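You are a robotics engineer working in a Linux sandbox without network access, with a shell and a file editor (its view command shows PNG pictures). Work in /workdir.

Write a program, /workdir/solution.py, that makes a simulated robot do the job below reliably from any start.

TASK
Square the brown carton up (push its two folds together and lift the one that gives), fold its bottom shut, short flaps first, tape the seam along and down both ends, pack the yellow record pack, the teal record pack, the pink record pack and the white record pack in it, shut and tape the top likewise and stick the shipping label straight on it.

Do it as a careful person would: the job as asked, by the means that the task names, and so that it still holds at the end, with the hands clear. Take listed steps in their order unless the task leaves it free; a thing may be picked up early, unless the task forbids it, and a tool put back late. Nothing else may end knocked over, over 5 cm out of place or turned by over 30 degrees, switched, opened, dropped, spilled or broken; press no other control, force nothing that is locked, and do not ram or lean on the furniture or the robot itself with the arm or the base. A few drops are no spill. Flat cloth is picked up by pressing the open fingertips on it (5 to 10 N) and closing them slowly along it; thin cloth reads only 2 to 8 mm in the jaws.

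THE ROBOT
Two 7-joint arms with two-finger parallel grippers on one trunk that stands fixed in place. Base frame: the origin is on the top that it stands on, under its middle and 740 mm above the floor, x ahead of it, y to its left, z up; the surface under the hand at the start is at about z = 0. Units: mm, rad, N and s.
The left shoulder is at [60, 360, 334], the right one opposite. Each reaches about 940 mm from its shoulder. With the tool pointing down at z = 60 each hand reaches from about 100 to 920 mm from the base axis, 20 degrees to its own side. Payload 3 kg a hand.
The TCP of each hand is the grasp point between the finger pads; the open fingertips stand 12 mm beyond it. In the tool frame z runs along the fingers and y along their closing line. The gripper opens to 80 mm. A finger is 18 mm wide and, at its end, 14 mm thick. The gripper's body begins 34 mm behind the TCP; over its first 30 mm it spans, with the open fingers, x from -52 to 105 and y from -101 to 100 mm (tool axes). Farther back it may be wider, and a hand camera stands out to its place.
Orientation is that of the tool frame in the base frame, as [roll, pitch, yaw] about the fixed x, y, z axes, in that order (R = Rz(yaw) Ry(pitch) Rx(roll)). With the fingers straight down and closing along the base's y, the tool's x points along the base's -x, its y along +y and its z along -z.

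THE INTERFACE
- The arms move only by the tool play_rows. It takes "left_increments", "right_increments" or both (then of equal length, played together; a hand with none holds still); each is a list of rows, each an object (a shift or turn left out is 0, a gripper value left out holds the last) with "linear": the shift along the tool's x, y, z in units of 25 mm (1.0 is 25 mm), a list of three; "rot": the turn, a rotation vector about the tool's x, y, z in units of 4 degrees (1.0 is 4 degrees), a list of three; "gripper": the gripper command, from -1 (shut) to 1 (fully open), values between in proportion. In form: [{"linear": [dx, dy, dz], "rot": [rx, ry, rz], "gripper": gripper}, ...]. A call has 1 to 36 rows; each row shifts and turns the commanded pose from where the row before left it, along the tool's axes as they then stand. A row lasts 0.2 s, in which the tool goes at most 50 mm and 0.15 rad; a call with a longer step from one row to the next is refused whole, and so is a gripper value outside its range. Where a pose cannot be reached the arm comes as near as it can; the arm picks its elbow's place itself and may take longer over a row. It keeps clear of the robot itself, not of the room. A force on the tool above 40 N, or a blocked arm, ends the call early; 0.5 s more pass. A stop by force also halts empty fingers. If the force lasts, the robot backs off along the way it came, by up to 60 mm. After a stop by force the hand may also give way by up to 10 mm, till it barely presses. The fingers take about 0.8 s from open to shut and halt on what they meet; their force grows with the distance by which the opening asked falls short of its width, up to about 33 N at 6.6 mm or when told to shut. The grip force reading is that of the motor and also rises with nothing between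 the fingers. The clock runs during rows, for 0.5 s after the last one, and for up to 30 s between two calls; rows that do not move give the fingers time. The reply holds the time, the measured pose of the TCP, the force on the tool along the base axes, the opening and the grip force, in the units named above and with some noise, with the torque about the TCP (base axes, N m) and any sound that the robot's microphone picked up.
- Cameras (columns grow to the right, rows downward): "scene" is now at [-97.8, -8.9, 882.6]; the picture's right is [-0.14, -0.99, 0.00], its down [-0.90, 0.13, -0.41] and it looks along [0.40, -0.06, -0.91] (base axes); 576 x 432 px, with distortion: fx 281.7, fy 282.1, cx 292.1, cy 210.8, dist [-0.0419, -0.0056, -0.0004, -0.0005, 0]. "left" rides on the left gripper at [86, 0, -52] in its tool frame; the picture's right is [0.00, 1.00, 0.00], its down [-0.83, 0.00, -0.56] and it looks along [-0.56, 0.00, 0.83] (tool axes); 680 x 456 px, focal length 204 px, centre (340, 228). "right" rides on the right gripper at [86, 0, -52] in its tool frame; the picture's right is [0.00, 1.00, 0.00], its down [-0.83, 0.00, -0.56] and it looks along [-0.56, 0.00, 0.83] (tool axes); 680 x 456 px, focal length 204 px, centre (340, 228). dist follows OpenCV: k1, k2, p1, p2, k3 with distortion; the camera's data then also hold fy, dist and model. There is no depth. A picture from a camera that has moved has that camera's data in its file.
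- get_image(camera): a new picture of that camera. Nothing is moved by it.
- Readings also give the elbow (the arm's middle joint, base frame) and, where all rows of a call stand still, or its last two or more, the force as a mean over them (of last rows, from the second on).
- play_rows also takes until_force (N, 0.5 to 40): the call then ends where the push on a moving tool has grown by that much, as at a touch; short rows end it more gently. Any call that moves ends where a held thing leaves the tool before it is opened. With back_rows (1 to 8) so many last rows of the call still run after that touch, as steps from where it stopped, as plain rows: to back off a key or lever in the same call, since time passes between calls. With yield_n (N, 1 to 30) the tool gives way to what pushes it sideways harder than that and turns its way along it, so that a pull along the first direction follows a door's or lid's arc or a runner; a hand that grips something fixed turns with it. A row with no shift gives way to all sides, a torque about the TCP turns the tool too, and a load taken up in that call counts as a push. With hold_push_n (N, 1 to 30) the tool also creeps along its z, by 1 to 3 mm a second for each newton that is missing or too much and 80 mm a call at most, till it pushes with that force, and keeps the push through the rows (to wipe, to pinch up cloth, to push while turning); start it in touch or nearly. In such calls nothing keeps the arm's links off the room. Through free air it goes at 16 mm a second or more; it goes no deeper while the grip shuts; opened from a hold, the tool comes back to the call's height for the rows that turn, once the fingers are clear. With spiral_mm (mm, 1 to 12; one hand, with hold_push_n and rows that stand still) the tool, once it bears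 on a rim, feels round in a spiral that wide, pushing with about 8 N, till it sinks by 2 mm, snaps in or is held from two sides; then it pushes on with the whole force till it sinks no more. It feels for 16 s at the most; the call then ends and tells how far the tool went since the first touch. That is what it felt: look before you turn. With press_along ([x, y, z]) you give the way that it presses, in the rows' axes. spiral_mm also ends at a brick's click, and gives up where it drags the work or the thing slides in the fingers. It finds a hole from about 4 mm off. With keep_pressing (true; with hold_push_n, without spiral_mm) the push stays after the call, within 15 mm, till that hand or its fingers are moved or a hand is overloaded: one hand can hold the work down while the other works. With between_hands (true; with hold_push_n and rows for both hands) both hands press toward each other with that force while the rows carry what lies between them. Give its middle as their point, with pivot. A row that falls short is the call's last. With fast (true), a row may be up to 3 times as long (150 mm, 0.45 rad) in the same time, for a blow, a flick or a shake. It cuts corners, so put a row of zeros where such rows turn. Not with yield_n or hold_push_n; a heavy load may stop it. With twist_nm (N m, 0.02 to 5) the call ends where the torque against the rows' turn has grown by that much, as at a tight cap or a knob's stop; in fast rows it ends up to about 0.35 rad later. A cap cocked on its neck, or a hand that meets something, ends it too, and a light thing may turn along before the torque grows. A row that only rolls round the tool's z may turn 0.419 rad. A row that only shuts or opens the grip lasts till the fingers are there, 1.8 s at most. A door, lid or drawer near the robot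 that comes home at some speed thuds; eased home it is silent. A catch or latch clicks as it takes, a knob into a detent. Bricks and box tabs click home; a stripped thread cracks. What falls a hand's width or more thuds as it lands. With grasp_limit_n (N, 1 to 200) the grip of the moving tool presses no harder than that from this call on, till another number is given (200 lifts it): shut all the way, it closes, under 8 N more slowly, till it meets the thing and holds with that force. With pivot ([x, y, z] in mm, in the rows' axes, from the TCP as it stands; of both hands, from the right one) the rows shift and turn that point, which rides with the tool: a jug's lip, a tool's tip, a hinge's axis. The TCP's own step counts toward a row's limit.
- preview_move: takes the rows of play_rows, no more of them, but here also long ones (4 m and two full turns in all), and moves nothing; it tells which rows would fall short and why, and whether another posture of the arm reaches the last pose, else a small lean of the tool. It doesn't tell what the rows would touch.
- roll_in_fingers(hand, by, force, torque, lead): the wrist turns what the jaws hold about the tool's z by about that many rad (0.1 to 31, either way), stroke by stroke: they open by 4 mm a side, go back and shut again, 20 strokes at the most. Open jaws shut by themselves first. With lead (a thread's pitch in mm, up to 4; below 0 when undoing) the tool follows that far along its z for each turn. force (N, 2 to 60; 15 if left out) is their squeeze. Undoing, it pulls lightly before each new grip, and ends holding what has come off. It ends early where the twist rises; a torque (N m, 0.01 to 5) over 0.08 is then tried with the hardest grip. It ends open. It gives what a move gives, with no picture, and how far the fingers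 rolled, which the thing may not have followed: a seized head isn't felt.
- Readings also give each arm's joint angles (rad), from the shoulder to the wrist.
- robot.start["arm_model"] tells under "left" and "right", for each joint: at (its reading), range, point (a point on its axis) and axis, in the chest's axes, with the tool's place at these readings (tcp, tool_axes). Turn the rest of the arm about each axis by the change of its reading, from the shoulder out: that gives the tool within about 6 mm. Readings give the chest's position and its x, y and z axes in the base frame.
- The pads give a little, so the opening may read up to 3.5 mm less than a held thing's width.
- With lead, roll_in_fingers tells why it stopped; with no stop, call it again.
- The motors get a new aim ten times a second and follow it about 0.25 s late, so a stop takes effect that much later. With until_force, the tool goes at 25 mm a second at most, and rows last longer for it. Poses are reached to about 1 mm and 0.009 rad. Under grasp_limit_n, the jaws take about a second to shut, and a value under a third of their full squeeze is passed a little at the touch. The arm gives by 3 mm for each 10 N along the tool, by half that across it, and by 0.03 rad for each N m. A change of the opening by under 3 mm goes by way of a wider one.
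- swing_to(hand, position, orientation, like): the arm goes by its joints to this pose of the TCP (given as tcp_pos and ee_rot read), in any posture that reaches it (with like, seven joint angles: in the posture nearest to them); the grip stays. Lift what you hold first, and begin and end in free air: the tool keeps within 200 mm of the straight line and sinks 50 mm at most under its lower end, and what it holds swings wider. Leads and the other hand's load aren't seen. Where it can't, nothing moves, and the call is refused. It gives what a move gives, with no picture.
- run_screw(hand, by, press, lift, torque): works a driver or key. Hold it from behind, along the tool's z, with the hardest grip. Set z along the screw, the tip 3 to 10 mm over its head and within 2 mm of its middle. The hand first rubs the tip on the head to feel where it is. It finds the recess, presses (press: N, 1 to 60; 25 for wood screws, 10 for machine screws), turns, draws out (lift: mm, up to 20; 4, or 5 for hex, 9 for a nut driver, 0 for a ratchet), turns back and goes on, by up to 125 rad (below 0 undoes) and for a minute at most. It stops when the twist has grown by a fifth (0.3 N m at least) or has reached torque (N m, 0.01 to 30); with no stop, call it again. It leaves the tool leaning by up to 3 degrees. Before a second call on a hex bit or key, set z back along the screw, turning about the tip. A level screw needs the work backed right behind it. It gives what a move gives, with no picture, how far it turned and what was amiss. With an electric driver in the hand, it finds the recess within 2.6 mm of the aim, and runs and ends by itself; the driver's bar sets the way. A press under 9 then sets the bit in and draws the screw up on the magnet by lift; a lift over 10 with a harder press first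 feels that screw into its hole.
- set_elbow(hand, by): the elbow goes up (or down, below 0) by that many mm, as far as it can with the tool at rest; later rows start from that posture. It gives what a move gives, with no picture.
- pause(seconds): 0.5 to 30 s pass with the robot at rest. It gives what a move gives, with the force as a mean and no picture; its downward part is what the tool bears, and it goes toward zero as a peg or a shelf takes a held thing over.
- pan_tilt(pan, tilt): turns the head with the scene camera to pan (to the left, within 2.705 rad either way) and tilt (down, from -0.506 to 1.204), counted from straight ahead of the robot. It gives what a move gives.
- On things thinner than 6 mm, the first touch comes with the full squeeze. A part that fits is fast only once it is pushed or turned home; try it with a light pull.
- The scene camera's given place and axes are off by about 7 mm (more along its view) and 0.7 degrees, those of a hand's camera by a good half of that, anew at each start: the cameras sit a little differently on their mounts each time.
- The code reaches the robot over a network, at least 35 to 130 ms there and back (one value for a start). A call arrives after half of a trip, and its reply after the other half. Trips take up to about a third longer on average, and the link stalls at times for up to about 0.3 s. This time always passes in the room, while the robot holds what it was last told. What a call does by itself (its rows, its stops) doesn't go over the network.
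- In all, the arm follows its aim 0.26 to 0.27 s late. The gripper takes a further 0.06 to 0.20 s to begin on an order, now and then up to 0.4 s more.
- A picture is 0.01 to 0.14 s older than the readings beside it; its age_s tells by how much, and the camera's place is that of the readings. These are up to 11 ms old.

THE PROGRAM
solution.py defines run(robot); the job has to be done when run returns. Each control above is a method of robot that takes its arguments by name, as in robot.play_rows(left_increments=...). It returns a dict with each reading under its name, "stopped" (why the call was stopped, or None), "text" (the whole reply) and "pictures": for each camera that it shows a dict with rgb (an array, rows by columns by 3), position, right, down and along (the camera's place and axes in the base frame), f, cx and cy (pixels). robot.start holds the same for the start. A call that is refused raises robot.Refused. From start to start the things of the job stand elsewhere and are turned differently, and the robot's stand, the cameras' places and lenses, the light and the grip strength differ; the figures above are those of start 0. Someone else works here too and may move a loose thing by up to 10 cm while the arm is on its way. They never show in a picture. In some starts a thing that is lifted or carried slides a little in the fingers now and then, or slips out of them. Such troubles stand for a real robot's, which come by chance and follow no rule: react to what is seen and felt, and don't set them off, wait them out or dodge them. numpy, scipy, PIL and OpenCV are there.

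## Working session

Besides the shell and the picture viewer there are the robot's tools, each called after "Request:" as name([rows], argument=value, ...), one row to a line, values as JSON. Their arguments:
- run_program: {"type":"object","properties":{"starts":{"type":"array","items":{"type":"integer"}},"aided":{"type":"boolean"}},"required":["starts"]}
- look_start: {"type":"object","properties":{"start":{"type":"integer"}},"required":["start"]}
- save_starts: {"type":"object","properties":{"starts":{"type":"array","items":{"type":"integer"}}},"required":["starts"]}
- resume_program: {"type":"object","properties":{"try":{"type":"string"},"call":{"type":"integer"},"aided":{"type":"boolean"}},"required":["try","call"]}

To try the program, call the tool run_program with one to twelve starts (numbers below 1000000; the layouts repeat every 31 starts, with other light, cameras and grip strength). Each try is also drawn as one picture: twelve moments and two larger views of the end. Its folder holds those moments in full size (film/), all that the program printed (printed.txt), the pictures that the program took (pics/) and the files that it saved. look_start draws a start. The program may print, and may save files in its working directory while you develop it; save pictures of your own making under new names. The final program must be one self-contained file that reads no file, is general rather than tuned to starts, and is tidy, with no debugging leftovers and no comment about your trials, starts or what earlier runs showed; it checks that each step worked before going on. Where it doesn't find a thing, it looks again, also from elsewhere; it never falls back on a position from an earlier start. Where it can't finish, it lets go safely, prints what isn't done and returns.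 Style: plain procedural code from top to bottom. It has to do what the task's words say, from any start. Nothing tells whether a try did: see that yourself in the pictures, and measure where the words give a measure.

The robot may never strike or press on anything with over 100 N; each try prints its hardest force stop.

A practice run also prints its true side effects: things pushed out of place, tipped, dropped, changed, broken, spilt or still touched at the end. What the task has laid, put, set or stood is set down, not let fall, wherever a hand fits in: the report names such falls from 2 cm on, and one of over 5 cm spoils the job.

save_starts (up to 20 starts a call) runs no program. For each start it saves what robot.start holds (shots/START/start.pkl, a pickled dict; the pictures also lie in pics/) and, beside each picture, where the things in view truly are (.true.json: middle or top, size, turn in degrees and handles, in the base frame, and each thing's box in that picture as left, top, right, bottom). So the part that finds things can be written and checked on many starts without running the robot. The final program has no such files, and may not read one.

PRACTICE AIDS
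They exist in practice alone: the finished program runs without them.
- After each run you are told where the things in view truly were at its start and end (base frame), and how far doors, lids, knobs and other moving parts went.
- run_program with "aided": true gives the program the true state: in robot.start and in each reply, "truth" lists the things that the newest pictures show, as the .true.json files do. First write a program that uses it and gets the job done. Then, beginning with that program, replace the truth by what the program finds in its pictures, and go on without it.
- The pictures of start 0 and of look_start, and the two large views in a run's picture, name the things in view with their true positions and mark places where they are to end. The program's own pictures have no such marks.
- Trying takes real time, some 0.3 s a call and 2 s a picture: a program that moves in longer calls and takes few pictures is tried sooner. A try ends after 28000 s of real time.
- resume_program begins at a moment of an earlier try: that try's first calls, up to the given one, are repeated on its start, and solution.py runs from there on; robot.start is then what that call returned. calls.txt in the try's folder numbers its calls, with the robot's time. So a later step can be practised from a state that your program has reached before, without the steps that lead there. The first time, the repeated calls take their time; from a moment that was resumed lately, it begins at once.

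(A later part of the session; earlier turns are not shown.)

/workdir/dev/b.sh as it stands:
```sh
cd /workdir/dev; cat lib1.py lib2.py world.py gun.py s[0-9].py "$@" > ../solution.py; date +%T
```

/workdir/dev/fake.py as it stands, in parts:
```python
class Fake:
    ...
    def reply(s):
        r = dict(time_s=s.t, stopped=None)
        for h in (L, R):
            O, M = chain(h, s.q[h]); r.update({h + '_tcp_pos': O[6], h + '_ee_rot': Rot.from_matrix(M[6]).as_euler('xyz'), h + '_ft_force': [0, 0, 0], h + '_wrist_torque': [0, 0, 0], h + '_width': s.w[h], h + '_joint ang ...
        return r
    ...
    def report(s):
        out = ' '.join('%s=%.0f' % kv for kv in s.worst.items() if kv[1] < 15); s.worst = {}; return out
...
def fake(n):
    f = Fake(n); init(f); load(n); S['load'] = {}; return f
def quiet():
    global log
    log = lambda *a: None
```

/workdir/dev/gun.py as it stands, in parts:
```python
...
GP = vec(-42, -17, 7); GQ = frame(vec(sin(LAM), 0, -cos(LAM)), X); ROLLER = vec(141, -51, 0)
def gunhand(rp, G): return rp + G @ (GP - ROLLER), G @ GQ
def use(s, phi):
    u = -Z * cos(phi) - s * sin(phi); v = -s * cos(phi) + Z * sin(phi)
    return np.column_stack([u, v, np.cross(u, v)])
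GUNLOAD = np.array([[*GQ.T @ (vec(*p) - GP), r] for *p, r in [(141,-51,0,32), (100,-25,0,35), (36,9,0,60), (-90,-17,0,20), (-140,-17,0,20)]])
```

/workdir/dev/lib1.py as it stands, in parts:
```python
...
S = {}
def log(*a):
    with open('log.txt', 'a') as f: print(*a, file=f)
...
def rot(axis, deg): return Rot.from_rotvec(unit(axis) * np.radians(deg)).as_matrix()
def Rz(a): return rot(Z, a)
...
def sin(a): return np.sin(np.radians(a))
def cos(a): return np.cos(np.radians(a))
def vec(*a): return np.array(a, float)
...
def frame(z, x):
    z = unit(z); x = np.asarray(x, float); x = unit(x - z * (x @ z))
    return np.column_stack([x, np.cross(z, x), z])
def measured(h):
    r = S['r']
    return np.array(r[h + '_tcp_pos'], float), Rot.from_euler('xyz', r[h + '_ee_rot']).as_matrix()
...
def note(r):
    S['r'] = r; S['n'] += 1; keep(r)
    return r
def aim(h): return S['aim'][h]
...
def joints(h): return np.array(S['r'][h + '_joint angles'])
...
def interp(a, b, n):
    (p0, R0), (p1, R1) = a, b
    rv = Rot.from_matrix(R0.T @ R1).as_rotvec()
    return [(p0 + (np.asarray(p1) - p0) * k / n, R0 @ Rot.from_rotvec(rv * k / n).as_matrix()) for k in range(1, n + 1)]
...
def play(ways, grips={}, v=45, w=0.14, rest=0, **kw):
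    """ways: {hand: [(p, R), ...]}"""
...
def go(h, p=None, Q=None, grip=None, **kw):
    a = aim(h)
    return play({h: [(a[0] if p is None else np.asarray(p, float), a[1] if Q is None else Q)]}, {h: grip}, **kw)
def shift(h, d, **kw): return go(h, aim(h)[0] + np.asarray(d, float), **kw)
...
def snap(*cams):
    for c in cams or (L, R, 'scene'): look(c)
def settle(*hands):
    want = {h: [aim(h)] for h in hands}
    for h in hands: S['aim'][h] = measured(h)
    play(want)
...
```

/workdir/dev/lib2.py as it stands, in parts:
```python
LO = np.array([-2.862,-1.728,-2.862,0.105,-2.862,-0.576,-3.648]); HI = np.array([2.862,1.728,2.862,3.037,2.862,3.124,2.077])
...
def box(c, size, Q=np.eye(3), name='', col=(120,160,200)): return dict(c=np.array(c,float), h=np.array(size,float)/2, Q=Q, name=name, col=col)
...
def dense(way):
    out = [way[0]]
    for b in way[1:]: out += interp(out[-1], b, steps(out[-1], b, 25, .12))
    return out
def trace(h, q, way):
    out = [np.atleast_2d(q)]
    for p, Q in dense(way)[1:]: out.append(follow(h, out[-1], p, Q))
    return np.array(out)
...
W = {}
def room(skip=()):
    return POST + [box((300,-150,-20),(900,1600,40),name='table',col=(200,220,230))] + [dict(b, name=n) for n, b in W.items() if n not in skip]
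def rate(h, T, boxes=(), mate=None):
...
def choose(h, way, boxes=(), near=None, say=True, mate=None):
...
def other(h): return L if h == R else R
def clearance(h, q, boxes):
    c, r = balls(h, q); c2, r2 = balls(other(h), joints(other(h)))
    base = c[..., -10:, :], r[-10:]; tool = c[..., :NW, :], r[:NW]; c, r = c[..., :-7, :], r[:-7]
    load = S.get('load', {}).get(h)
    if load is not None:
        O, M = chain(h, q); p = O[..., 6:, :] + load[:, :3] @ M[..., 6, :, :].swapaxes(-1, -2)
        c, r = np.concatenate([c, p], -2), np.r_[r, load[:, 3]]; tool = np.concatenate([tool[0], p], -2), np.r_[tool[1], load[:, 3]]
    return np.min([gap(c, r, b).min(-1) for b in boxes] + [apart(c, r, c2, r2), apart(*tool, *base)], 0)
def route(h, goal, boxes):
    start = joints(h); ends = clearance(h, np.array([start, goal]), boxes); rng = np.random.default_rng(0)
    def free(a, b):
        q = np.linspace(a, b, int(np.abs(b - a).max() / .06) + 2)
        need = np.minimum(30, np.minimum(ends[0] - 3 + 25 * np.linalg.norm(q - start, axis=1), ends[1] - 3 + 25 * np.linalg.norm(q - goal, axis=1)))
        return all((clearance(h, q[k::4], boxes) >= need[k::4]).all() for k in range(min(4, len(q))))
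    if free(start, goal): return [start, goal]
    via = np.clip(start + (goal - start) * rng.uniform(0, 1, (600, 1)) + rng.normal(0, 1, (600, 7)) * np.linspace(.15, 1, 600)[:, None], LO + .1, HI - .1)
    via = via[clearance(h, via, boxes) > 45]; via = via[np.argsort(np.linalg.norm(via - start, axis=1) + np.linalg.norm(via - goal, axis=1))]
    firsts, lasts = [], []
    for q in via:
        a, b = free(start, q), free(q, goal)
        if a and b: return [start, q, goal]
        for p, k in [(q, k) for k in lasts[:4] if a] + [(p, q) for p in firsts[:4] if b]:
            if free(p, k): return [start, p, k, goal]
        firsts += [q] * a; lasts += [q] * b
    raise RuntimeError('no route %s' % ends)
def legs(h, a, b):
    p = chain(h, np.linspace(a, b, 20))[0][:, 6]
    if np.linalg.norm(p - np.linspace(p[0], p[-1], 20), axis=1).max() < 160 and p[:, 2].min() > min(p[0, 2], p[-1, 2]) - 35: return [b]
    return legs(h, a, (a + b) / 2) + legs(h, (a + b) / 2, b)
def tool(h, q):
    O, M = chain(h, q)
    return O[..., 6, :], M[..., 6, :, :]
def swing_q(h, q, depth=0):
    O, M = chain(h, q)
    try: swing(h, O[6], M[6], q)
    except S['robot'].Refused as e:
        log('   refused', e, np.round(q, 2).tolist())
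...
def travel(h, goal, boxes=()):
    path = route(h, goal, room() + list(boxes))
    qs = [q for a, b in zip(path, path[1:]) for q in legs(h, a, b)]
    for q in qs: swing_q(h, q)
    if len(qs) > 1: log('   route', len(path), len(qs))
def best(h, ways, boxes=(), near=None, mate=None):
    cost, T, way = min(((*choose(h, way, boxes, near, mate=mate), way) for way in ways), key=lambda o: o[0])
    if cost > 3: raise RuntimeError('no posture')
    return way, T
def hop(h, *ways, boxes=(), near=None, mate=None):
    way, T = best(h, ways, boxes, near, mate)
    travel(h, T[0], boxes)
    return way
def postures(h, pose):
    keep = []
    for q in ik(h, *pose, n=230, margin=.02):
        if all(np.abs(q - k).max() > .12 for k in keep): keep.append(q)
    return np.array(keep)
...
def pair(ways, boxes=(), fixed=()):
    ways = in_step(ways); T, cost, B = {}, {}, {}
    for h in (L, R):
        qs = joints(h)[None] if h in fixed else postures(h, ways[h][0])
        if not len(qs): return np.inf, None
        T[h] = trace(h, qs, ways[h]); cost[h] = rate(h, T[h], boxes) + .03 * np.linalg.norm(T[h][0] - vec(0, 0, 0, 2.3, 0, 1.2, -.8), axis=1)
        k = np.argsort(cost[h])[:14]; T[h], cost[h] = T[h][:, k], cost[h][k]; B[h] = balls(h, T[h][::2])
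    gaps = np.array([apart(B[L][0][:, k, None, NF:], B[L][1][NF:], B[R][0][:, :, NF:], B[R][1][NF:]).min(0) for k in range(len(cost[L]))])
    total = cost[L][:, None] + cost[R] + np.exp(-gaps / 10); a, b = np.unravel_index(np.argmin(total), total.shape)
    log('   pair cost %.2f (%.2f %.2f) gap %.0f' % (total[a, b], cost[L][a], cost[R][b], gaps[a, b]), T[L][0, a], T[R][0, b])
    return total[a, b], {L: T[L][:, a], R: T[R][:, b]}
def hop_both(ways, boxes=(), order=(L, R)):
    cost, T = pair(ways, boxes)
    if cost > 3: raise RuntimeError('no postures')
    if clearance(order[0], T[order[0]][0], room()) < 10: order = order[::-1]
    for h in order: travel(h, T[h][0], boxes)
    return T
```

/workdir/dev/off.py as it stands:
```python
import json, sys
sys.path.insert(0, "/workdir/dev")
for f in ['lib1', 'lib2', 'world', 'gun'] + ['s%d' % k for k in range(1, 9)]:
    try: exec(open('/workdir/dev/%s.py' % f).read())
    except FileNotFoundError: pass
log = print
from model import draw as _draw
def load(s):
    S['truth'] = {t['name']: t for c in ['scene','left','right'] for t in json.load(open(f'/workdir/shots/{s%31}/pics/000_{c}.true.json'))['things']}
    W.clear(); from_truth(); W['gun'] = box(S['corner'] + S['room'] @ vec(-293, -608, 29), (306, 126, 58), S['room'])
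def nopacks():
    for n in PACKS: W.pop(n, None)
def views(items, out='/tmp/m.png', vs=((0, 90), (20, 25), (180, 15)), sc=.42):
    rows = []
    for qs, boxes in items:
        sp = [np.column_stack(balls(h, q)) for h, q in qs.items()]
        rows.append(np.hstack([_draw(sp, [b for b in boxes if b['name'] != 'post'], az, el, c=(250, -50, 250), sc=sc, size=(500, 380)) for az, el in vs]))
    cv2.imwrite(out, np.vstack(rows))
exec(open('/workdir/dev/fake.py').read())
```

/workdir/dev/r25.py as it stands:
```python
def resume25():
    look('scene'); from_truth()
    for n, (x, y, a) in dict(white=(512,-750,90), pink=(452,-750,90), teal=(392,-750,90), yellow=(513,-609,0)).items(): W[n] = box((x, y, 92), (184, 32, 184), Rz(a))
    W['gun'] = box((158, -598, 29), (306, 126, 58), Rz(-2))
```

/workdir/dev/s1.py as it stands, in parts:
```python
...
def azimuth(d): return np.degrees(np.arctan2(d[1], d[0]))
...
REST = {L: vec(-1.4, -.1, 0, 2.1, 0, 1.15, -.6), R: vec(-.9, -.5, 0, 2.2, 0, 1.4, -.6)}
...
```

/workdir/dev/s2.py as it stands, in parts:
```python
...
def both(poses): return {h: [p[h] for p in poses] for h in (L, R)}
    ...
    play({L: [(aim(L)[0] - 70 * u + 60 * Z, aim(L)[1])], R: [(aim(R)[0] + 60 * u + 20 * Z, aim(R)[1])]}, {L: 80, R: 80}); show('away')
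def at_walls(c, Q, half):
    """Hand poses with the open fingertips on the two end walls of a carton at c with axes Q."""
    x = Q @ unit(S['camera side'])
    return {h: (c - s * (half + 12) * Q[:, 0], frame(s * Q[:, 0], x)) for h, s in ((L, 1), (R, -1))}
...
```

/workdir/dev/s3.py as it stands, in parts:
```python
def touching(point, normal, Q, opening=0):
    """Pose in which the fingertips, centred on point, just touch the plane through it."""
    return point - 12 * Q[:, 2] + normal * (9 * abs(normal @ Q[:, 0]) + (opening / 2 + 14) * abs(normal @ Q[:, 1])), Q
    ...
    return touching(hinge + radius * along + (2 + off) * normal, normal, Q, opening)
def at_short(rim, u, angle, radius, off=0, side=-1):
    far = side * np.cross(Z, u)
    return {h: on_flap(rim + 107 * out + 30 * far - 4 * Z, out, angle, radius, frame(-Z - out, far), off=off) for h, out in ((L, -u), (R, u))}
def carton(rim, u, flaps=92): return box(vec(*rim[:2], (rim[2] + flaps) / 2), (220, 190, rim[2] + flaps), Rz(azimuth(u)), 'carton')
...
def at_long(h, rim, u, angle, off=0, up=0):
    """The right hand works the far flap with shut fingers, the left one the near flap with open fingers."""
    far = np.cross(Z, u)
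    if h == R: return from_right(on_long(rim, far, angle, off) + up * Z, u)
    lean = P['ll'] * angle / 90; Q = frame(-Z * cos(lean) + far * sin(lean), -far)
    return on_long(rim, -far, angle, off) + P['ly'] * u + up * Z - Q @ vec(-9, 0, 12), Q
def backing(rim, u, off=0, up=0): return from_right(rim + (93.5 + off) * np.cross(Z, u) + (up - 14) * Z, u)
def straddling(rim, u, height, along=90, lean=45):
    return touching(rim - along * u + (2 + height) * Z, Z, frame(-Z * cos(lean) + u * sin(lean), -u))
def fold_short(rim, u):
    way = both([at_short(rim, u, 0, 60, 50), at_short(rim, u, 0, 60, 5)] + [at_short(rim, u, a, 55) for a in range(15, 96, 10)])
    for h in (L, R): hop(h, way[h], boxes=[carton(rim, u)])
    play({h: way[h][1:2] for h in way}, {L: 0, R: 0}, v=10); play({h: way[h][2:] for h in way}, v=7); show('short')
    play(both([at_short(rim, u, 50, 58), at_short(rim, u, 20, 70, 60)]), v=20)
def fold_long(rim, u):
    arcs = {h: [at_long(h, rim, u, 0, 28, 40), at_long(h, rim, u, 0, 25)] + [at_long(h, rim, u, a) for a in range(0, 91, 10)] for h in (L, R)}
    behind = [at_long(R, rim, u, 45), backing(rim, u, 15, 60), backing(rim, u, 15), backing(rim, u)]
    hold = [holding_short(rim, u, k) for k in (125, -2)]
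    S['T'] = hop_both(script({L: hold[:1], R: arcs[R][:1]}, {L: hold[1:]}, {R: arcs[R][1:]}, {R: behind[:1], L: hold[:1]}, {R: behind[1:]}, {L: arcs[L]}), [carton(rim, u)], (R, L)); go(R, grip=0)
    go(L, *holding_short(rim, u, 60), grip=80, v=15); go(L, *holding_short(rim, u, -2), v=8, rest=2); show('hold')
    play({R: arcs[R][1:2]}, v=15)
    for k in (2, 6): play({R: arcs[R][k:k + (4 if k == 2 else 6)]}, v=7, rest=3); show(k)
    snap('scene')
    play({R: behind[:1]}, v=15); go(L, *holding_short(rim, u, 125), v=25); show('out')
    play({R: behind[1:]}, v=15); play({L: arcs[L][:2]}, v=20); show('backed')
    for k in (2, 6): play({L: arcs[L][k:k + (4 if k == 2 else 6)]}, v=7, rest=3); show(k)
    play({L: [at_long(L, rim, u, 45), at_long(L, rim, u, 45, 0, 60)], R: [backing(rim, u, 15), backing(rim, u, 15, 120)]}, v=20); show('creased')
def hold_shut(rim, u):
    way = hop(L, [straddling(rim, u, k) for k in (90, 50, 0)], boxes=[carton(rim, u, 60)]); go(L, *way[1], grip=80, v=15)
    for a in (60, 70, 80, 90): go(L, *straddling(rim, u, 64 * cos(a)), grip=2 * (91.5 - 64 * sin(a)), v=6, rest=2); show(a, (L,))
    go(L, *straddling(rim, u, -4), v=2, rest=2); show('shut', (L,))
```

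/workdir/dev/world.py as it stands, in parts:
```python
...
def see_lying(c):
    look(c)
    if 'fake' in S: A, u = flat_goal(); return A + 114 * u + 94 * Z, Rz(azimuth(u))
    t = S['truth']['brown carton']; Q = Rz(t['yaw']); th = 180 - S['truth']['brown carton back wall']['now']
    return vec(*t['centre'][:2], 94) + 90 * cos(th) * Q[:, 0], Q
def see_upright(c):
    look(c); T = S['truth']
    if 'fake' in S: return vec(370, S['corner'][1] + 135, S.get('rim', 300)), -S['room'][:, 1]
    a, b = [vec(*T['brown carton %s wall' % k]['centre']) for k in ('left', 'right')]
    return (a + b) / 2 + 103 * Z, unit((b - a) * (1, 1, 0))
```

```bash
cd /workdir/dev
cat > opt4.py <<'E'
exec(open('/workdir/dev/off.py').read())
from multiprocessing import Pool
f=fake(25); nopacks(); quiet()
def pinching(h,c,u,roll,lean):
    # roll: direction of the camera side about u, 0 = up, 90 = toward the robot
    n=SG[h]*u; x=rot(u,roll)@Z
    return touching(c+109*n,n,frame(-n*cos(lean)-x*sin(lean),x))
def job(a):
    ways=a[1]
    return a[0],[choose(h,[pinching(h,vec(*c),-Y,r,l) for c,r,l in ways],mate=REST[other(h)])[0] for h in (L,R)]
jobs=[]
for W0 in ((285,60),(300,100),(315,100)):
  for roll,lean in ((90,0),(-90,0),(90,-15),(-90,15),(90,-30),(-90,30),(45,-25),(-45,25)):
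    jobs.append(((W0,roll,lean),[((*W0,197),roll,lean),((*W0,125),roll,lean)]))
for spot in ((370,168,230),(370,90,230),(370,240,230),(373,40,400),(400,30,440)):
  for a,b in ((90,-90),(-90,90)):
    jobs.append(((spot,a,b),[(spot,r,0) for r in np.linspace(a,b,5)]))
with Pool(2) as p:
    for a,r in p.imap(job,jobs): print(a,' '.join('%.2f'%min(c,99) for c in r))
E
export OMP_NUM_THREADS=1 OPENBLAS_NUM_THREADS=1; time python3 opt4.py
```

```text
((285, 60), 90, 0) 0.76 0.19
((285, 60), -90, 0) 3.37 0.23
((285, 60), 90, -15) 0.09 0.12
((285, 60), -90, 15) 0.16 0.18
((285, 60), 90, -30) 0.07 0.08
((285, 60), -90, 30) 0.15 0.16
((285, 60), 45, -25) 4.53 1.42
((285, 60), -45, 25) 0.17 0.17
((300, 100), 90, 0) 0.37 0.13
((300, 100), -90, 0) 0.50 0.18
((300, 100), 90, -15) 0.07 0.10
((300, 100), -90, 15) 0.15 0.16
((300, 100), 90, -30) 0.06 0.09
((300, 100), -90, 30) 0.14 0.17
((300, 100), 45, -25) 4.53 1.43
((300, 100), -45, 25) 0.13 0.17
((315, 100), 90, 0) 0.14 0.12
((315, 100), -90, 0) 0.20 0.18
((315, 100), 90, -15) 0.07 0.10
((315, 100), -90, 15) 0.15 0.16
((315, 100), 90, -30) 0.06 0.09
((315, 100), -90, 30) 0.14 0.19
((315, 100), 45, -25) 4.53 1.43
((315, 100), -45, 25) 0.12 0.16
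((370, 168, 230), 90, -90) 0.08 0.12
((370, 168, 230), -90, 90) 0.16 0.18
((370, 90, 230), 90, -90) 0.14 0.11
((370, 90, 230), -90, 90) 0.21 0.18
((370, 240, 230), 90, -90) 0.07 0.12
((370, 240, 230), -90, 90) 0.15 0.18
((373, 40, 400), 90, -90) 99.00 99.00
((373, 40, 400), -90, 90) 99.00 99.00
((400, 30, 440), 90, -90) 99.00 99.00
((400, 30, 440), -90, 90) 99.00 99.00
real	0m4.235s
user	0m5.321s
sys	0m0.652s
```

```bash
cd /workdir/dev; python3 - <<'E'
s=open('s2.py').read()
a=s.index('def at_walls')
s=s[:a]+'''def at_walls(c, u, roll, lean, half):
    """Hand poses with the open fingertips on the two end walls, the cameras rolled about u from straight up."""
    x = rot(u, roll) @ Z
    return {h: touching(c + half * SG[h] * u, SG[h] * u, frame(-SG[h] * u * cos(lean) - x * sin(lean), x)) for h in (L, R)}
def roll_spot():
    spot = S['corner'] + S['room'] @ vec(0, 135, 0)
    return vec(370, spot[1], 0), -S['room'][:, 1]
def work_spot(): return vec(min(290, S['corner'][0] - 112), 60, 0), -Y
def stand_up():
    c, Q = see_lying('scene'); u = Q[:, 0]; spot, w = roll_spot(); goal, end = work_spot()
    way = [(c, u, 45, 0), (c + 12 * Z, u, 45, 0)] + [(spot + (197 * sin(a) + 94 * cos(a) + 12) * Z, w, 45 - a, 0) for a in range(0, 91, 15)]
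    way += [(vec(goal[0], spot[1], 209), end, -45, 20), (goal + 209 * Z, end, -45, 20), (goal + 197 * Z, end, -45, 20)]
    plan = both([at_walls(c + 40 * Z, u, 45, 0, 160), at_walls(*way[0], 128)] + [at_walls(*k, 109) for k in way] + [at_walls(*way[-1], 150)])
    cost, T = pair(plan)
    for h in (L, R): travel(h, T[h][0], [box(c, (230, 394, 188), Q)])
    play(both([at_walls(*way[0], 128)]), rest=1); show('near')
    half = 106
    play(both([at_walls(*way[0], half)]), v=3, rest=2); show('pinch')
    play(both([at_walls(*k, half) for k in way[1:9]]), v=25, w=.1, rest=2); show('rolled')
    play(both([at_walls(*k, half) for k in way[9:-1]]), v=25, w=.06, rest=2); show('moved', q=True)
    play(both([at_walls(*way[-1], half)]), v=3, rest=2); show('down')
    play(both([at_walls(*way[-1], 150)]), v=8); show('open')
'''
open('s2.py','w').write(s)
s=open('s3.py').read()
a=s.index('def straddling'); b=s.index('def fold_short')
s=s[:a]+'''def straddling(rim, u, height, end=1):
    """The left fingers on both long flaps, at the right end of the seam (1) or at the left one (-1)."""
    out = Rz(-45) @ u if end > 0 else -u; lean = 40 if end > 0 else 35
    return touching(rim + (60 if end > 0 else -92) * u + (2 + height) * Z, Z, frame(-Z * cos(lean) - out * sin(lean), -end * out))
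'''+s[b:]
s=s.replace("    for h in (L, R): hop(h, way[h], boxes=[carton(rim, u)])\n    play({h: way","    hop_both(way, [carton(rim, u)])\n    play({h: way")
s=s[:s.index('def hold_shut')]+'''def hold_shut(rim, u):
    way = [straddling(rim, u, k) for k in (110, 60, 0)]
    go(L, *way[1], grip=80, v=15)
    for a in (40, 20, 0): go(L, *straddling(rim, u, a), v=6, rest=2); show(a, (L,))
    go(L, *straddling(rim, u, -5), v=2, rest=2); show('shut', (L,))
'''
open('s3.py','w').write(s)
s=open('world.py').read()
s=s.replace("return vec(370, S['corner'][1] + 135, S.get('rim', 300)), -S['room'][:, 1]","return work_spot()[0] + S.get('rim', 297) * Z, -Y")
open('world.py','w').write(s)
E
cat > t1.py <<'E'
exec(open('/workdir/dev/off.py').read())
f=fake(int(sys.argv[1])); nopacks(); S['fake']=2; f.q=dict(REST); note(f.reply()); S['aim']={h:measured(h) for h in (L,R)}
def show(*a,**k):
    r=f.report()
    if r: print(a[0], r)
stand_up(); rim,u=see_upright('scene')
for side in (-1,1): pair(both([at_short(rim, u, 0, 60, 50,side), at_short(rim, u, 0, 60, 5,side)] + [at_short(rim, u, a, 55,0,side) for a in range(15, 96, 10)]),[carton(rim,u)])
fold_short(rim,u); fold_long(rim,u)
E
export OMP_NUM_THREADS=1 OPENBLAS_NUM_THREADS=1; time python3 t1.py 25
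```

```text
   pair cost 0.40 (0.24 0.16) gap 199 [-1.   0.6 -0.   2.1  0.6  1.9 -0.5] [ 0.1  0.8  0.8  2.1  2.2  0.9 -0.9]
   route 3 3
near l:table=8
pinch l:table=6
moved liml=11
down liml=11
open liml=12 limr=14
   pair cost 2.40 (2.14 0.24) gap 42 [-0.3 -1.3  0.2  3.   0.9  1.7 -0.3] [-0.2 -1.3  0.6  3.   1.3  1.6 -0.1]
   pair cost 0.26 (0.14 0.10) gap 42 [-0.3 -1.   0.2  2.9  0.9  1.5 -3.5] [ 0.1 -0.9  0.3  2.8  1.1  1.2 -3.3]
   pair cost 2.40 (2.14 0.24) gap 42 [-0.3 -1.3  0.2  3.   0.9  1.7 -0.3] [-0.2 -1.3  0.6  3.   1.3  1.6 -0.1]
short liml=-2 ownl=13 limr=8
   pair cost 0.35 (0.07 0.06) gap 15 [ 0.9 -0.6  0.   2.3  0.3  1.6  0.9] [ 0.5 -0.4  0.   2.5  1.3  0.9 -1.8]
   route 3 2
hold liml=-0
6 arms=15
real	0m4.375s
user	0m3.165s
sys	0m0.327s
```

```bash
cd /workdir/dev; sed -i 's/def at_short(rim, u, angle, radius, off=0, side=-1)/def at_short(rim, u, angle, radius, off=0, side=1)/' s3.py
sed -i 's/u, 45, 0/u, 40, 0/g; s/w, 45 - a/w, 40 - a/; s/end, -45, 20/end, -50, 24/g' s2.py
cat > s4.py <<'E'
def gun_rest():
    b = W['gun']; return b['c'] + b['Q'] @ ROLLER, b['Q']
def take_gun():
    p, G = gun_rest(); S['gun rest'] = p, G; S['gun box'] = W.pop('gun')
    way = hop(R, [gunhand(p + k * Z, G) for k in (70, 0, 100)], mate=joints(L)); go(R, grip=50); settle(R)
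    go(R, *way[1], v=15); go(R, grip=0); show('gun', (R,), True)
    go(R, *way[2], v=25); S['load'] = {R: GUNLOAD}
def return_gun():
    p, G = S['gun rest']
    way = hop(R, [gunhand(p + k * Z, G) for k in (90, 0, 70)], mate=joints(L)); settle(R)
    go(R, *gunhand(p + 8 * Z, G), v=15); shift(R, -12 * Z, v=1, until_force=2.5); show('gun down', (R,))
    go(R, grip=50); go(R, *way[2], v=20); S['load'] = {}; W['gun'] = S['gun box']
def on_seam(rim, s, along, height, phi): return gunhand(rim + along * s + (height + 2) * Z, use(s, phi))
def tq(h=R): return np.array(S['r'][h + '_wrist_torque']) * 1000
def gun_box():
    p, Q = measured(R); G = Q @ GQ.T
    return box(p - G @ GP, (306, 126, 58), G)
def tape_start(rim, u):
    stroke = [on_seam(rim, u, *k) for k in ((-165, 20, 10), (-150, -60, 10), (-118, -60, 10), (-118, 10, 10), (-60, 10, 10))]
    onward = [on_seam(rim, u, *k) for k in ((50, 10, 45), (121, 10, 45), (121, -62, 45), (121, -62, 25), (160, -20, 25))]
    hold = [straddling(rim, u, k) for k in (110, 0)]
    hop(R, stroke + onward, boxes=[carton(rim, u, 70)], mate=joints(L))
    hop(L, hold, boxes=[carton(rim, u, 70), gun_box()], mate=joints(R))
    hold_shut(rim, u)
    def at(*k, v=4): go(R, *on_seam(rim, u, *k), v=v, rest=2); show(k)
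    at(-150, -60, 10, v=20); at(-122, -60, 10); at(-113, -60, 10, v=2); at(-113, -3, 10)
    play({R: [on_seam(rim, u, *k, 10) for k in ((-112, 6), (-107, 11), (-95, 11))]}, v=3, rest=2); show('corner')
    at(-60, 10, 10)
def tape_along(rim, u):
    def at(*k, v=4): go(R, *on_seam(rim, u, *k), v=v, rest=2); show(k)
    go(L, *straddling(rim, u, 70), v=15); show('free')
    way = [straddling(rim - 140 * u - 60 * np.cross(Z, u), u, 50, -1), straddling(rim, u, 50, -1), straddling(rim, u, 0, -1)]
    travel(L, REST[L], [carton(rim, u, 2), gun_box()])
    play({R: [on_seam(rim, u, a, 10, np.interp(a, (-60, 70), (10, 45))) for a in range(-50, 71, 10)]}, v=10, rest=2); show('along')
    way = hop(L, way[1:], boxes=[carton(rim, u, 2), gun_box()], mate=joints(R))
    go(L, *straddling(rim, u, 4, -1), v=10); go(L, *straddling(rim, u, -4, -1), v=2, rest=2); show('held')
E
cat >> t1.py <<'E'
W['carton']=carton(rim,u,70); travel(L,REST[L]); take_gun(); del W['carton']; tape_start(rim,u); tape_along(rim,u)
play({R:[on_seam(rim, u, *k) for k in ((121, 10, 45), (121, -62, 45), (121, -62, 25), (160, -20, 25))]}); show('end')
E
sed -i '/^for side/d' t1.py; export OMP_NUM_THREADS=1 OPENBLAS_NUM_THREADS=1; time python3 t1.py 25
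```

```text
   pair cost 0.32 (0.18 0.14) gap 196 [-0.9  0.6 -0.   2.1  0.7  1.9 -0.5] [ 0.2  0.8  0.8  2.1  2.2  1.  -0.8]
   route 3 3
near l:table=8
pinch l:table=7
moved liml=15
down liml=15
   pair cost 0.26 (0.14 0.10) gap 42 [-0.3 -1.   0.2  2.9  0.9  1.5 -3.5] [ 0.1 -0.9  0.3  2.8  1.1  1.2 -3.3]
   route 3 2
   route 3 2
short liml=12
   pair cost 0.35 (0.07 0.06) gap 15 [ 0.9 -0.6  0.   2.3  0.3  1.6  0.9] [ 0.5 -0.4  0.   2.5  1.3  0.9 -1.8]
   route 3 2
   route 3 2
hold liml=14
6 arms=15
   route 3 3
   choose right cost 0.37 hand 50 table lim 0.07 env 129 own 70 in -67 0.0 -0.8 -1.8 2.7 2.7 -0.4 -1.4 -> -0.1 -0.7 -1.7 2.7 2.8 -0.5 -1.4
   route 2 2
gun limr=14
   choose right cost 0.16 hand 83 wall lim 0.60 env 129 own 164 in 141 0.3 0.8 1.2 1.1 0.3 1.8 -1.8 -> -1.5 0.8 2.1 2.2 0.3 1.8 -2.4
   route 4 5
   choose left cost 0.06 hand 127 post lim 0.71 env 70 own 243 in 47 0.5 -0.3 0.7 2.2 -0.4 1.5 -1.1 -> 0.5 -0.2 0.8 2.3 -0.5 1.3 -0.9Traceback (most recent call last):
  File "/workdir/dev/t1.py", line 8, in <module>
    W['carton']=carton(rim,u,70); travel(L,REST[L]); take_gun(); del W['carton']; tape_start(rim,u); tape_along(rim,u)
                                                                                  ~~~~~~~~~~^^^^^^^
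  File "<string>", line 23, in tape_start
  File "<string>", line 140, in hop
  File "<string>", line 130, in travel
  File "<string>", line 113, in route
RuntimeError: no route [123.5  18.1]

real	0m12.449s
user	0m7.899s
sys	0m0.537s
```

```bash
cd /workdir/dev; python3 - <<'E'
s=open('s4.py').read()
s=s.replace("""    hold = [straddling(rim, u, k) for k in (110, 0)]
""","""    hold = [straddling(rim + 60 * u - 50 * np.cross(Z, u), u, 100), straddling(rim, u, 90), straddling(rim, u, 0)]
""").replace("    hold_shut(rim, u)\n","    go(L, *hold[1], grip=80); hold_shut(rim, u)\n")
open('s4.py','w').write(s)
E
cat > t2.py <<'E'
exec(open('/workdir/dev/off.py').read())
f=fake(int(sys.argv[1])); nopacks(); S['fake']=2; f.q=dict(REST); note(f.reply()); S['aim']={h:measured(h) for h in (L,R)}
def show(*a,**k):
    r=f.report()
    if r: print(a[0], r)
S['rim']=int(sys.argv[2]); rim,u=see_upright('scene')
try:
    take_gun(); tape_start(rim,u); q1=dict(f.q); tape_along(rim,u); q2=dict(f.q)
    play({R:[on_seam(rim, u, *k) for k in ((121, 10, 45), (121, -62, 45), (121, -62, 25), (160, -20, 25))]}); show('end')
    views([(q,room()+[carton(rim,u,0)]) for q in (q1,q2)])
except RuntimeError as e:
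    print(e); views([(f.q,room()+[carton(rim,u,0)])])
E
export OMP_NUM_THREADS=1 OPENBLAS_NUM_THREADS=1; python3 t2.py 25 210;  python3 t2.py 25 297
```

```text
   choose right cost 0.37 hand 50 table lim 0.07 env 129 own 70 in -67 0.0 -0.8 -1.8 2.7 2.7 -0.4 -1.4 -> -0.1 -0.7 -1.7 2.7 2.8 -0.5 -1.4
   route 2 2
gun limr=14
   choose right cost 0.13 hand 83 wall lim 0.45 env 130 own 158 in 115 0.1 1.0 1.4 1.3 0.1 1.6 -1.8 -> -1.3 1.1 1.9 2.4 0.0 1.6 -2.3
   route 4 5
   choose left cost 0.10 hand 93 post lim 0.64 env 45 own 277 in 75 1.4 -0.0 0.0 2.1 -0.5 1.5 -0.8 -> 1.3 -0.0 -0.0 2.4 -0.7 1.2 -0.7
   route 4 4
40 limr=7
free arms=5
   route 3 4
along arms=10
   choose left cost 2.73 hand 208 table lim -0.03 env 131 own 5 in 108 -0.2 -1.1 0.7 3.0 1.3 1.4 -1.9 -> -0.2 -1.0 0.8 3.1 1.4 1.2 -2.0
   route 2 2
held liml=-3 ownl=3
end liml=-3 ownl=3
   choose right cost 0.37 hand 50 table lim 0.07 env 129 own 70 in -67 0.0 -0.8 -1.8 2.7 2.7 -0.4 -1.4 -> -0.1 -0.7 -1.7 2.7 2.8 -0.5 -1.4
   route 2 2
gun limr=14
   choose right cost 0.16 hand 83 wall lim 0.60 env 129 own 164 in 141 0.3 0.8 1.2 1.1 0.3 1.8 -1.8 -> -1.5 0.8 2.1 2.2 0.3 1.8 -2.4
   route 4 5
   choose left cost 0.09 hand 93 post lim 0.71 env 45 own 266 in 57 0.9 -0.1 0.5 2.0 -0.5 1.7 -0.9 -> 0.8 -0.2 0.4 2.3 -0.6 1.4 -0.9
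no route [123.5  -2.2]
```

View /tmp/m.png

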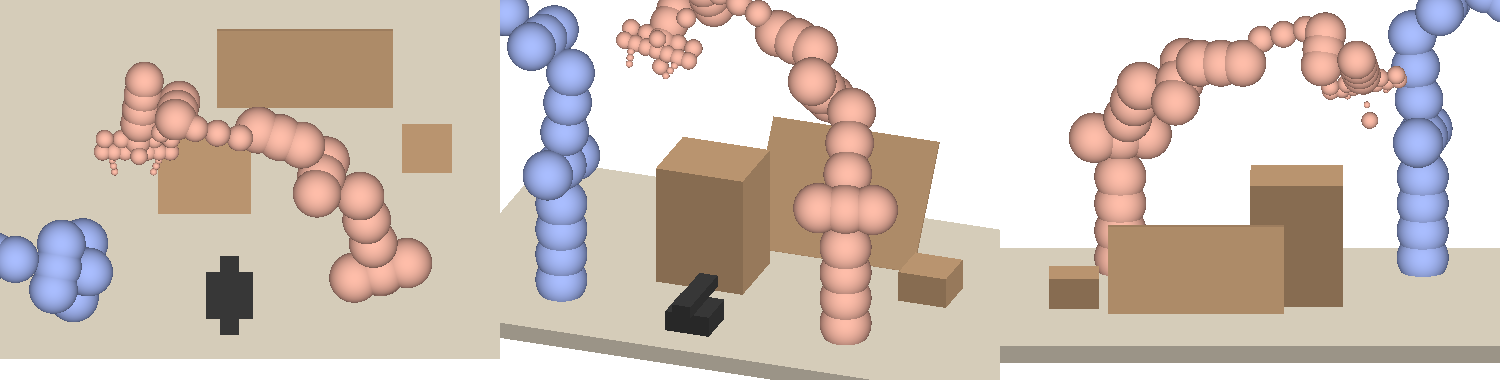

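```bash
cd /workdir/dev; python3 - <<'E'
s=open('lib2.py').read()
a=s.index('def route'); b=s.index('def legs')
s=s[:a]+'''def route(h, goal, boxes):
    start = joints(h); ends = clearance(h, np.array([start, goal]), boxes); rng = np.random.default_rng(0)
    def reach(a, b):
        """The postures from a toward b that are clear, and whether b is among them."""
        q = np.linspace(a, b, int(np.abs(b - a).max() / .07) + 2)
        need = np.minimum(30, np.minimum(ends[0] - 3 + 25 * np.linalg.norm(q - start, axis=1), ends[1] - 3 + 25 * np.linalg.norm(q - goal, axis=1)))
        for k in range(0, len(q), 12):
            bad = clearance(h, q[k:k + 12], boxes) < need[k:k + 12]
            if bad.any(): return q[:k + np.argmax(bad)], False
        return q, True
    if reach(start, goal)[1]: return [start, goal]
    trees = [[[start]], [[goal]]]; found = []
    def grow(tree, q):
        path = min(tree, key=lambda p: np.sum((p[-1] - q) ** 2)); qs, there = reach(path[-1], q)
        tree += [path + [k] for k in (qs if there else qs[:-2])[:0:-8][::-1]]
        return there
    for k in range(500):
        a, b = trees[k % 2], trees[1 - k % 2]
        grow(a, np.clip(start + (goal - start) * rng.uniform() + rng.normal(0, min(.3 + k / 60, 1.1), 7), LO + .1, HI - .1))
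        if grow(b, a[-1][-1]):
            path = trees[0][-1] + trees[1][-1][-2::-1]; short = [start]
            while len(path) > 1:
                path = path[max(i for i in range(1, len(path)) if i == 1 or reach(path[0], path[i])[1]):]; short.append(path[0])
            found.append(short); trees = [[[start]], [[goal]]]
        if found and k + 10 * len(found) > 60: break
    if not found: raise RuntimeError('no route %s' % ends)
    return min(found, key=lambda p: np.linalg.norm(np.diff(p, axis=0), axis=1).sum())
'''+s[b:]
s=s.replace("k = np.argsort(cost[h])[:14]; T[h]","k = np.argsort(cost[h])[:max(4, (cost[h] < cost[h].min() + .3).sum())]; k = k[::len(k) // 20 + 1]; T[h]")
open('lib2.py','w').write(s)
s=open('s3.py').read()
s=s.replace("lean = 40 if end > 0 else 35","lean = 40 if end > 0 else 0").replace("(60 if end > 0 else -92)","(65 if end > 0 else -65)").replace("out = Rz(-45) @ u","out = Rz(-50) @ u")
open('s3.py','w').write(s)
s=open('s4.py').read()
a=s.index("    hold = ["); b=s.index("    def at(*k")
s=s[:a]+'''    hold = [straddling(rim, u, 90), straddling(rim, u, 0)]
    T = best(L, [hold], [carton(rim, u, 70)])[1]; travel(L, T[0], [carton(rim, u, 70)]); hold_shut(rim, u)
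    T = trace(R, postures(R, stroke[0]), stroke + onward); n = len(dense(stroke))
    cost = rate(R, T) + rate(R, T[:n], mate=joints(L)); k = np.argmin(cost); log('   stroke', cost[k], S['rated'][2][k], T[0, k])
    travel(R, T[0, k], [carton(rim, u, 2)]); settle(R)
'''+s[b:]
open('s4.py','w').write(s)
E
export OMP_NUM_THREADS=1 OPENBLAS_NUM_THREADS=1; time python3 t2.py 25 210;  python3 t2.py 25 297
```

```text
   choose right cost 0.37 hand 50 table lim 0.07 env 129 own 70 in -67 0.0 -0.8 -1.8 2.7 2.7 -0.4 -1.4 -> -0.1 -0.7 -1.7 2.7 2.8 -0.5 -1.4
   route 2 2
gun limr=14
   choose left cost 0.06 hand 115 post lim 0.62 env 77 own 250 in 73 0.6 -0.2 0.6 2.4 -0.5 1.3 -1.0 -> 0.6 -0.0 0.7 2.4 -0.7 1.2 -0.8
   route 3 2
40 limr=7
20 limr=7
0 limr=7
shut limr=7
   stroke 0.037441788520768286 94.87495466511842 [ 0.1  1.1  1.5  1.3 -0.1  1.6 -1.8]
   route 4 6
(-150, -60, 10) limr=9
free arms=7
   route 4 5
along liml=10
   choose left cost 0.08 hand 188 post lim 0.15 env 180 own 134 in -12 0.4 -0.7 0.4 2.8 0.3 1.0 -1.0 -> 0.4 -0.6 0.4 2.9 0.3 0.8 -1.0
   route 2 2
held liml=15
end liml=15
   choose right cost 0.37 hand 50 table lim 0.07 env 129 own 70 in -67 0.0 -0.8 -1.8 2.7 2.7 -0.4 -1.4 -> -0.1 -0.7 -1.7 2.7 2.8 -0.5 -1.4
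   route 2 2
gun limr=14
   choose left cost 0.06 hand 115 post lim 0.68 env 74 own 251 in 39 0.6 -0.3 0.6 2.2 -0.5 1.4 -1.1 -> 0.6 -0.2 0.6 2.4 -0.5 1.3 -1.0
   route 3 3
40 limr=7
20 limr=7
0 limr=7
shut limr=7
   stroke 0.09377693355349846 50.829236851567686 [ 0.2  0.9  1.4  1.1  0.1  1.8 -1.7]
   route 4 6
(-150, -60, 10) limr=12
free arms=7
   route 4 4
along liml=10
   choose left cost 0.05 hand 188 post lim 0.28 env 158 own 176 in -57 0.5 -0.7 0.2 2.7 0.2 1.2 -0.9 -> 0.5 -0.7 0.2 2.8 0.2 1.1 -0.9
   route 2 2
real	0m8.709s
user	0m5.866s
sys	0m0.285s
```

View /tmp/m.png

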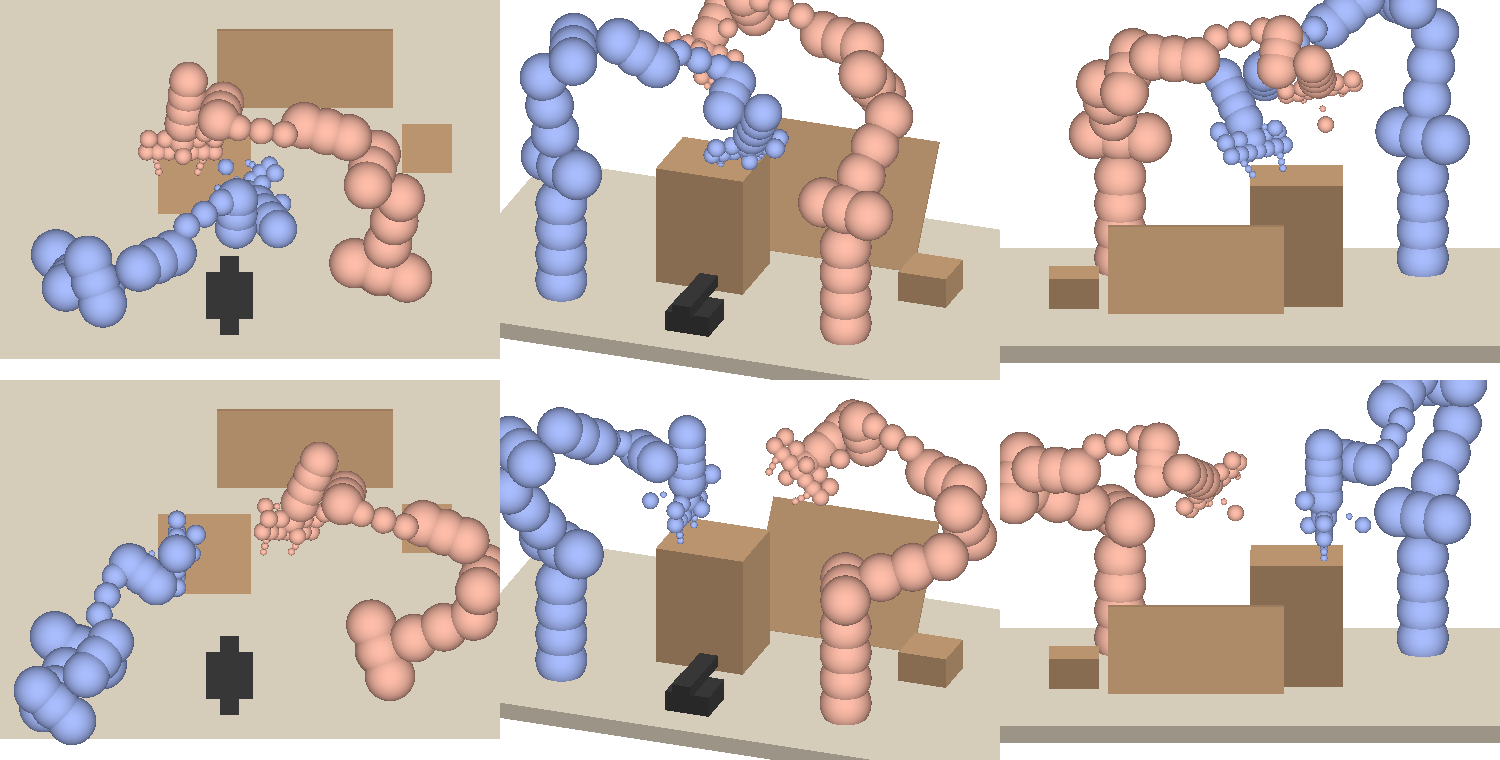

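```bash
cd /workdir/dev; python3 - <<'E'
s=open('s3.py').read()
s=s.replace("out = Rz(-50) @ u","out = Rz(-32) @ u").replace("lean = 40 if","lean = 44 if").replace("(65 if end","(70 if end")
s=s.replace("""    play({L: [at_long(L, rim, u, 45), at_long(L, rim, u, 45, 0, 60)], R: [backing(rim, u, 15), backing(rim, u, 15, 120)]}, v=20); show('creased')
""","""    play({L: [at_long(L, rim, u, 45), at_long(L, rim, u, 30, 0, 60)]}, v=15)
    play({R: [backing(rim, u, 15), backing(rim, u, 15, 60)]}, v=25); play({R: arcs[R][5:] + behind[:1]}, v=9); show('again')
    play({R: [at_long(R, rim + 40 * u, u, 40, 10, 50)]}); show('creased')
""")
open('s3.py','w').write(s)
s=open('s4.py').read()
s=s.replace("go(L, *straddling(rim, u, 70), v=15); show('free')","shift(L, 10 * Z, v=4); shift(L, -90 * aim(L)[1][:, 2], v=20); show('free')")
open('s4.py','w').write(s)
E
export OMP_NUM_THREADS=1 OPENBLAS_NUM_THREADS=1; python3 t2.py 25 210 | grep -v limr;  python3 t2.py 25 297 | grep -v limr
cat > e1.py <<'E'
def main(robot):
    resume25(); stand_up()
    rim, u = see_upright('scene'); log(rim, azimuth(u)); fold_short(rim, u); fold_long(rim, u)
    W['carton'] = carton(rim, u, 70); travel(L, REST[L]); take_gun(); del W['carton']
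    rim, u = see_upright('scene'); log(rim, azimuth(u)); S['gun'] = 1
    tape_start(rim, u); tape_along(rim, u); snap()
E
./b.sh r25.py e1.py
```

```text
   choose right cost 0.37 hand 50 table lim 0.07 env 129 own 70 in -67 0.0 -0.8 -1.8 2.7 2.7 -0.4 -1.4 -> -0.1 -0.7 -1.7 2.7 2.8 -0.5 -1.4
   route 2 2
   choose left cost 0.07 hand 138 post lim 0.82 env 73 own 256 in 98 0.2 -0.0 1.1 2.2 -0.5 1.6 -0.7 -> 0.3 0.2 1.0 2.2 -0.7 1.5 -0.5
   route 3 3
   stroke 0.044193576450008876 59.337794906157285 [ 0.1  1.1  1.5  1.3 -0.1  1.6 -1.8]
   route 5 7
   route 5 6
   choose left cost 0.08 hand 188 post lim 0.15 env 180 own 134 in -12 0.4 -0.7 0.4 2.8 0.3 1.0 -1.0 -> 0.4 -0.6 0.4 2.9 0.3 0.8 -1.0
   route 2 2
held liml=15
end liml=15
   choose right cost 0.37 hand 50 table lim 0.07 env 129 own 70 in -67 0.0 -0.8 -1.8 2.7 2.7 -0.4 -1.4 -> -0.1 -0.7 -1.7 2.7 2.8 -0.5 -1.4
   route 2 2
   choose left cost 0.06 hand 138 post lim 0.88 env 68 own 277 in 77 0.6 -0.1 0.7 2.0 -0.5 1.7 -0.8 -> 0.6 -0.0 0.7 2.2 -0.5 1.6 -0.7
   route 3 2
   stroke 0.43681239293832547 12.667727203361977 [ 0.2  1.   1.5  1.1 -0.   1.8 -1.7]
   route 5 6
   route 5 5
   choose left cost 0.05 hand 188 post lim 0.28 env 158 own 176 in -57 0.5 -0.7 0.2 2.7 0.2 1.2 -0.9 -> 0.5 -0.7 0.2 2.8 0.2 1.1 -0.9
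   route 2 2
14:55:58
```

Request:
resume_program(try="034_start25", call=93, aided=true)

```text
start 25: the program ran to its end; ended at 384 s after 88 calls; force stops 0; side effects: ds gun is still touched; picture: runs/041_start25/film.png
truly, at the start (base frame, mm): yellow record pack middle [139.0, 155.0, 92.0], turned -88.0 degrees; brown carton inside top [117.0, -90.0, 94.0], turned -90.0 degrees; teal record pack middle [219.0, 159.0, 92.0], turned -91.0 degrees; pink record pack middle [299.0, 155.0, 92.0], turned -90.0 degrees; white record pack middle [379.0, 159.0, 92.0], turned -92.0 degrees; shipping label middle [324.0, -470.0, 75.0], turned -90.0 degrees; leaflet middle [540.0, -180.0, 133.0], turned -90.0 degrees; brown carton back top flap middle [363.0, -270.0, 12.0], turned to 0.0 degrees (shut 90.0, open 0.0); brown carton front top flap middle [363.0, -90.0, 2.0], turned to 0.0 degrees (shut 90.0, open 0.0); brown carton left top flap middle [359.0, -75.0, 9.0], turned to 0.0 degrees (shut 90.0, open 0.0); label feeder middle [350.0, -470.0, 38.0], turned -90.0 degrees; brown carton back wall middle [214.0, -270.0, 12.0], turned to 178.0 degrees (shut 90.0, open 0.0)
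truly, at the end (base frame, mm): brown carton middle [212.0, 32.0, 194.0], turned -102.0 degrees; yellow record pack middle [513.0, -609.0, 92.0], turned 180.0 degrees; brown carton inside top [302.0, 13.0, 291.0], turned -102.0 degrees; teal record pack middle [391.0, -750.0, 92.0], turned 90.0 degrees; pink record pack middle [452.0, -748.0, 92.0], turned 90.0 degrees; white record pack middle [512.0, -751.0, 92.0], turned -90.0 degrees; shipping label middle [324.0, -470.0, 75.0], turned -90.0 degrees; red tape gun middle [281.0, -23.0, 444.0], turned 68.0 degrees; brown carton left bottom flap middle [314.0, 73.0, 294.0], turned to 89.1 degrees (shut 90.0, open 0.0); brown carton left wall middle [324.0, 117.0, 194.0], turned to 89.7 degrees (shut 90.0, open 0.0); brown carton front bottom flap middle [237.0, 27.0, 335.0], turned to 34.6 degrees (shut 90.0, open 0.0); brown carton back bottom flap middle [363.0, 0.0, 332.0], turned to 39.5 degrees (shut 90.0, open 0.0); brown carton right bottom flap middle [290.0, -47.0, 296.0], turned to 86.8 degrees (shut 90.0, open 0.0); brown carton back wall middle [392.0, -6.0, 194.0], turned to 90.3 degrees (shut 90.0, open 0.0); brown carton left top flap middle [324.0, 117.0, 49.0], turned to 0.0 degrees (shut 90.0, open 0.0); brown carton right wall middle [280.0, -92.0, 194.0], turned to 89.7 degrees (shut 90.0, open 0.0)
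truly, parts that move: brown carton back top flap turns from 90 (shut) to 0 (open) degrees: 0 at the start, -0.9 to 1.5 on the way, 0.4 at the end; brown carton front top flap turns from 90 (shut) to 0 (open) degrees: 0 at the start, -0.2 to 3.3 on the way, 1.5 at the end; brown carton left top flap turns from 90 (shut) to 0 (open) degrees: 0 at the start, 0 to 0 on the way, 0 at the end; brown carton back wall turns from 90 (shut) to 0 (open) degrees: 178 at the start, 90 to 178 on the way, 90.3 at the end; brown carton left wall turns from 90 (shut) to 0 (open) degrees: 75.8 at the start, 75.8 to 90 on the way, 89.7 at the end; brown carton right wall turns from 90 (shut) to 0 (open) degrees: 75.8 at the start, 75.8 to 90 on the way, 89.7 at the end; brown carton left bottom flap turns from 90 (shut) to 0 (open) degrees: 0 at the start, 0 to 92 on the way, 89.1 at the end; brown carton right top flap turns from 90 (shut) to 0 (open) degrees: -0 at the start, -0 to -0 on the way, -0 at the end
```

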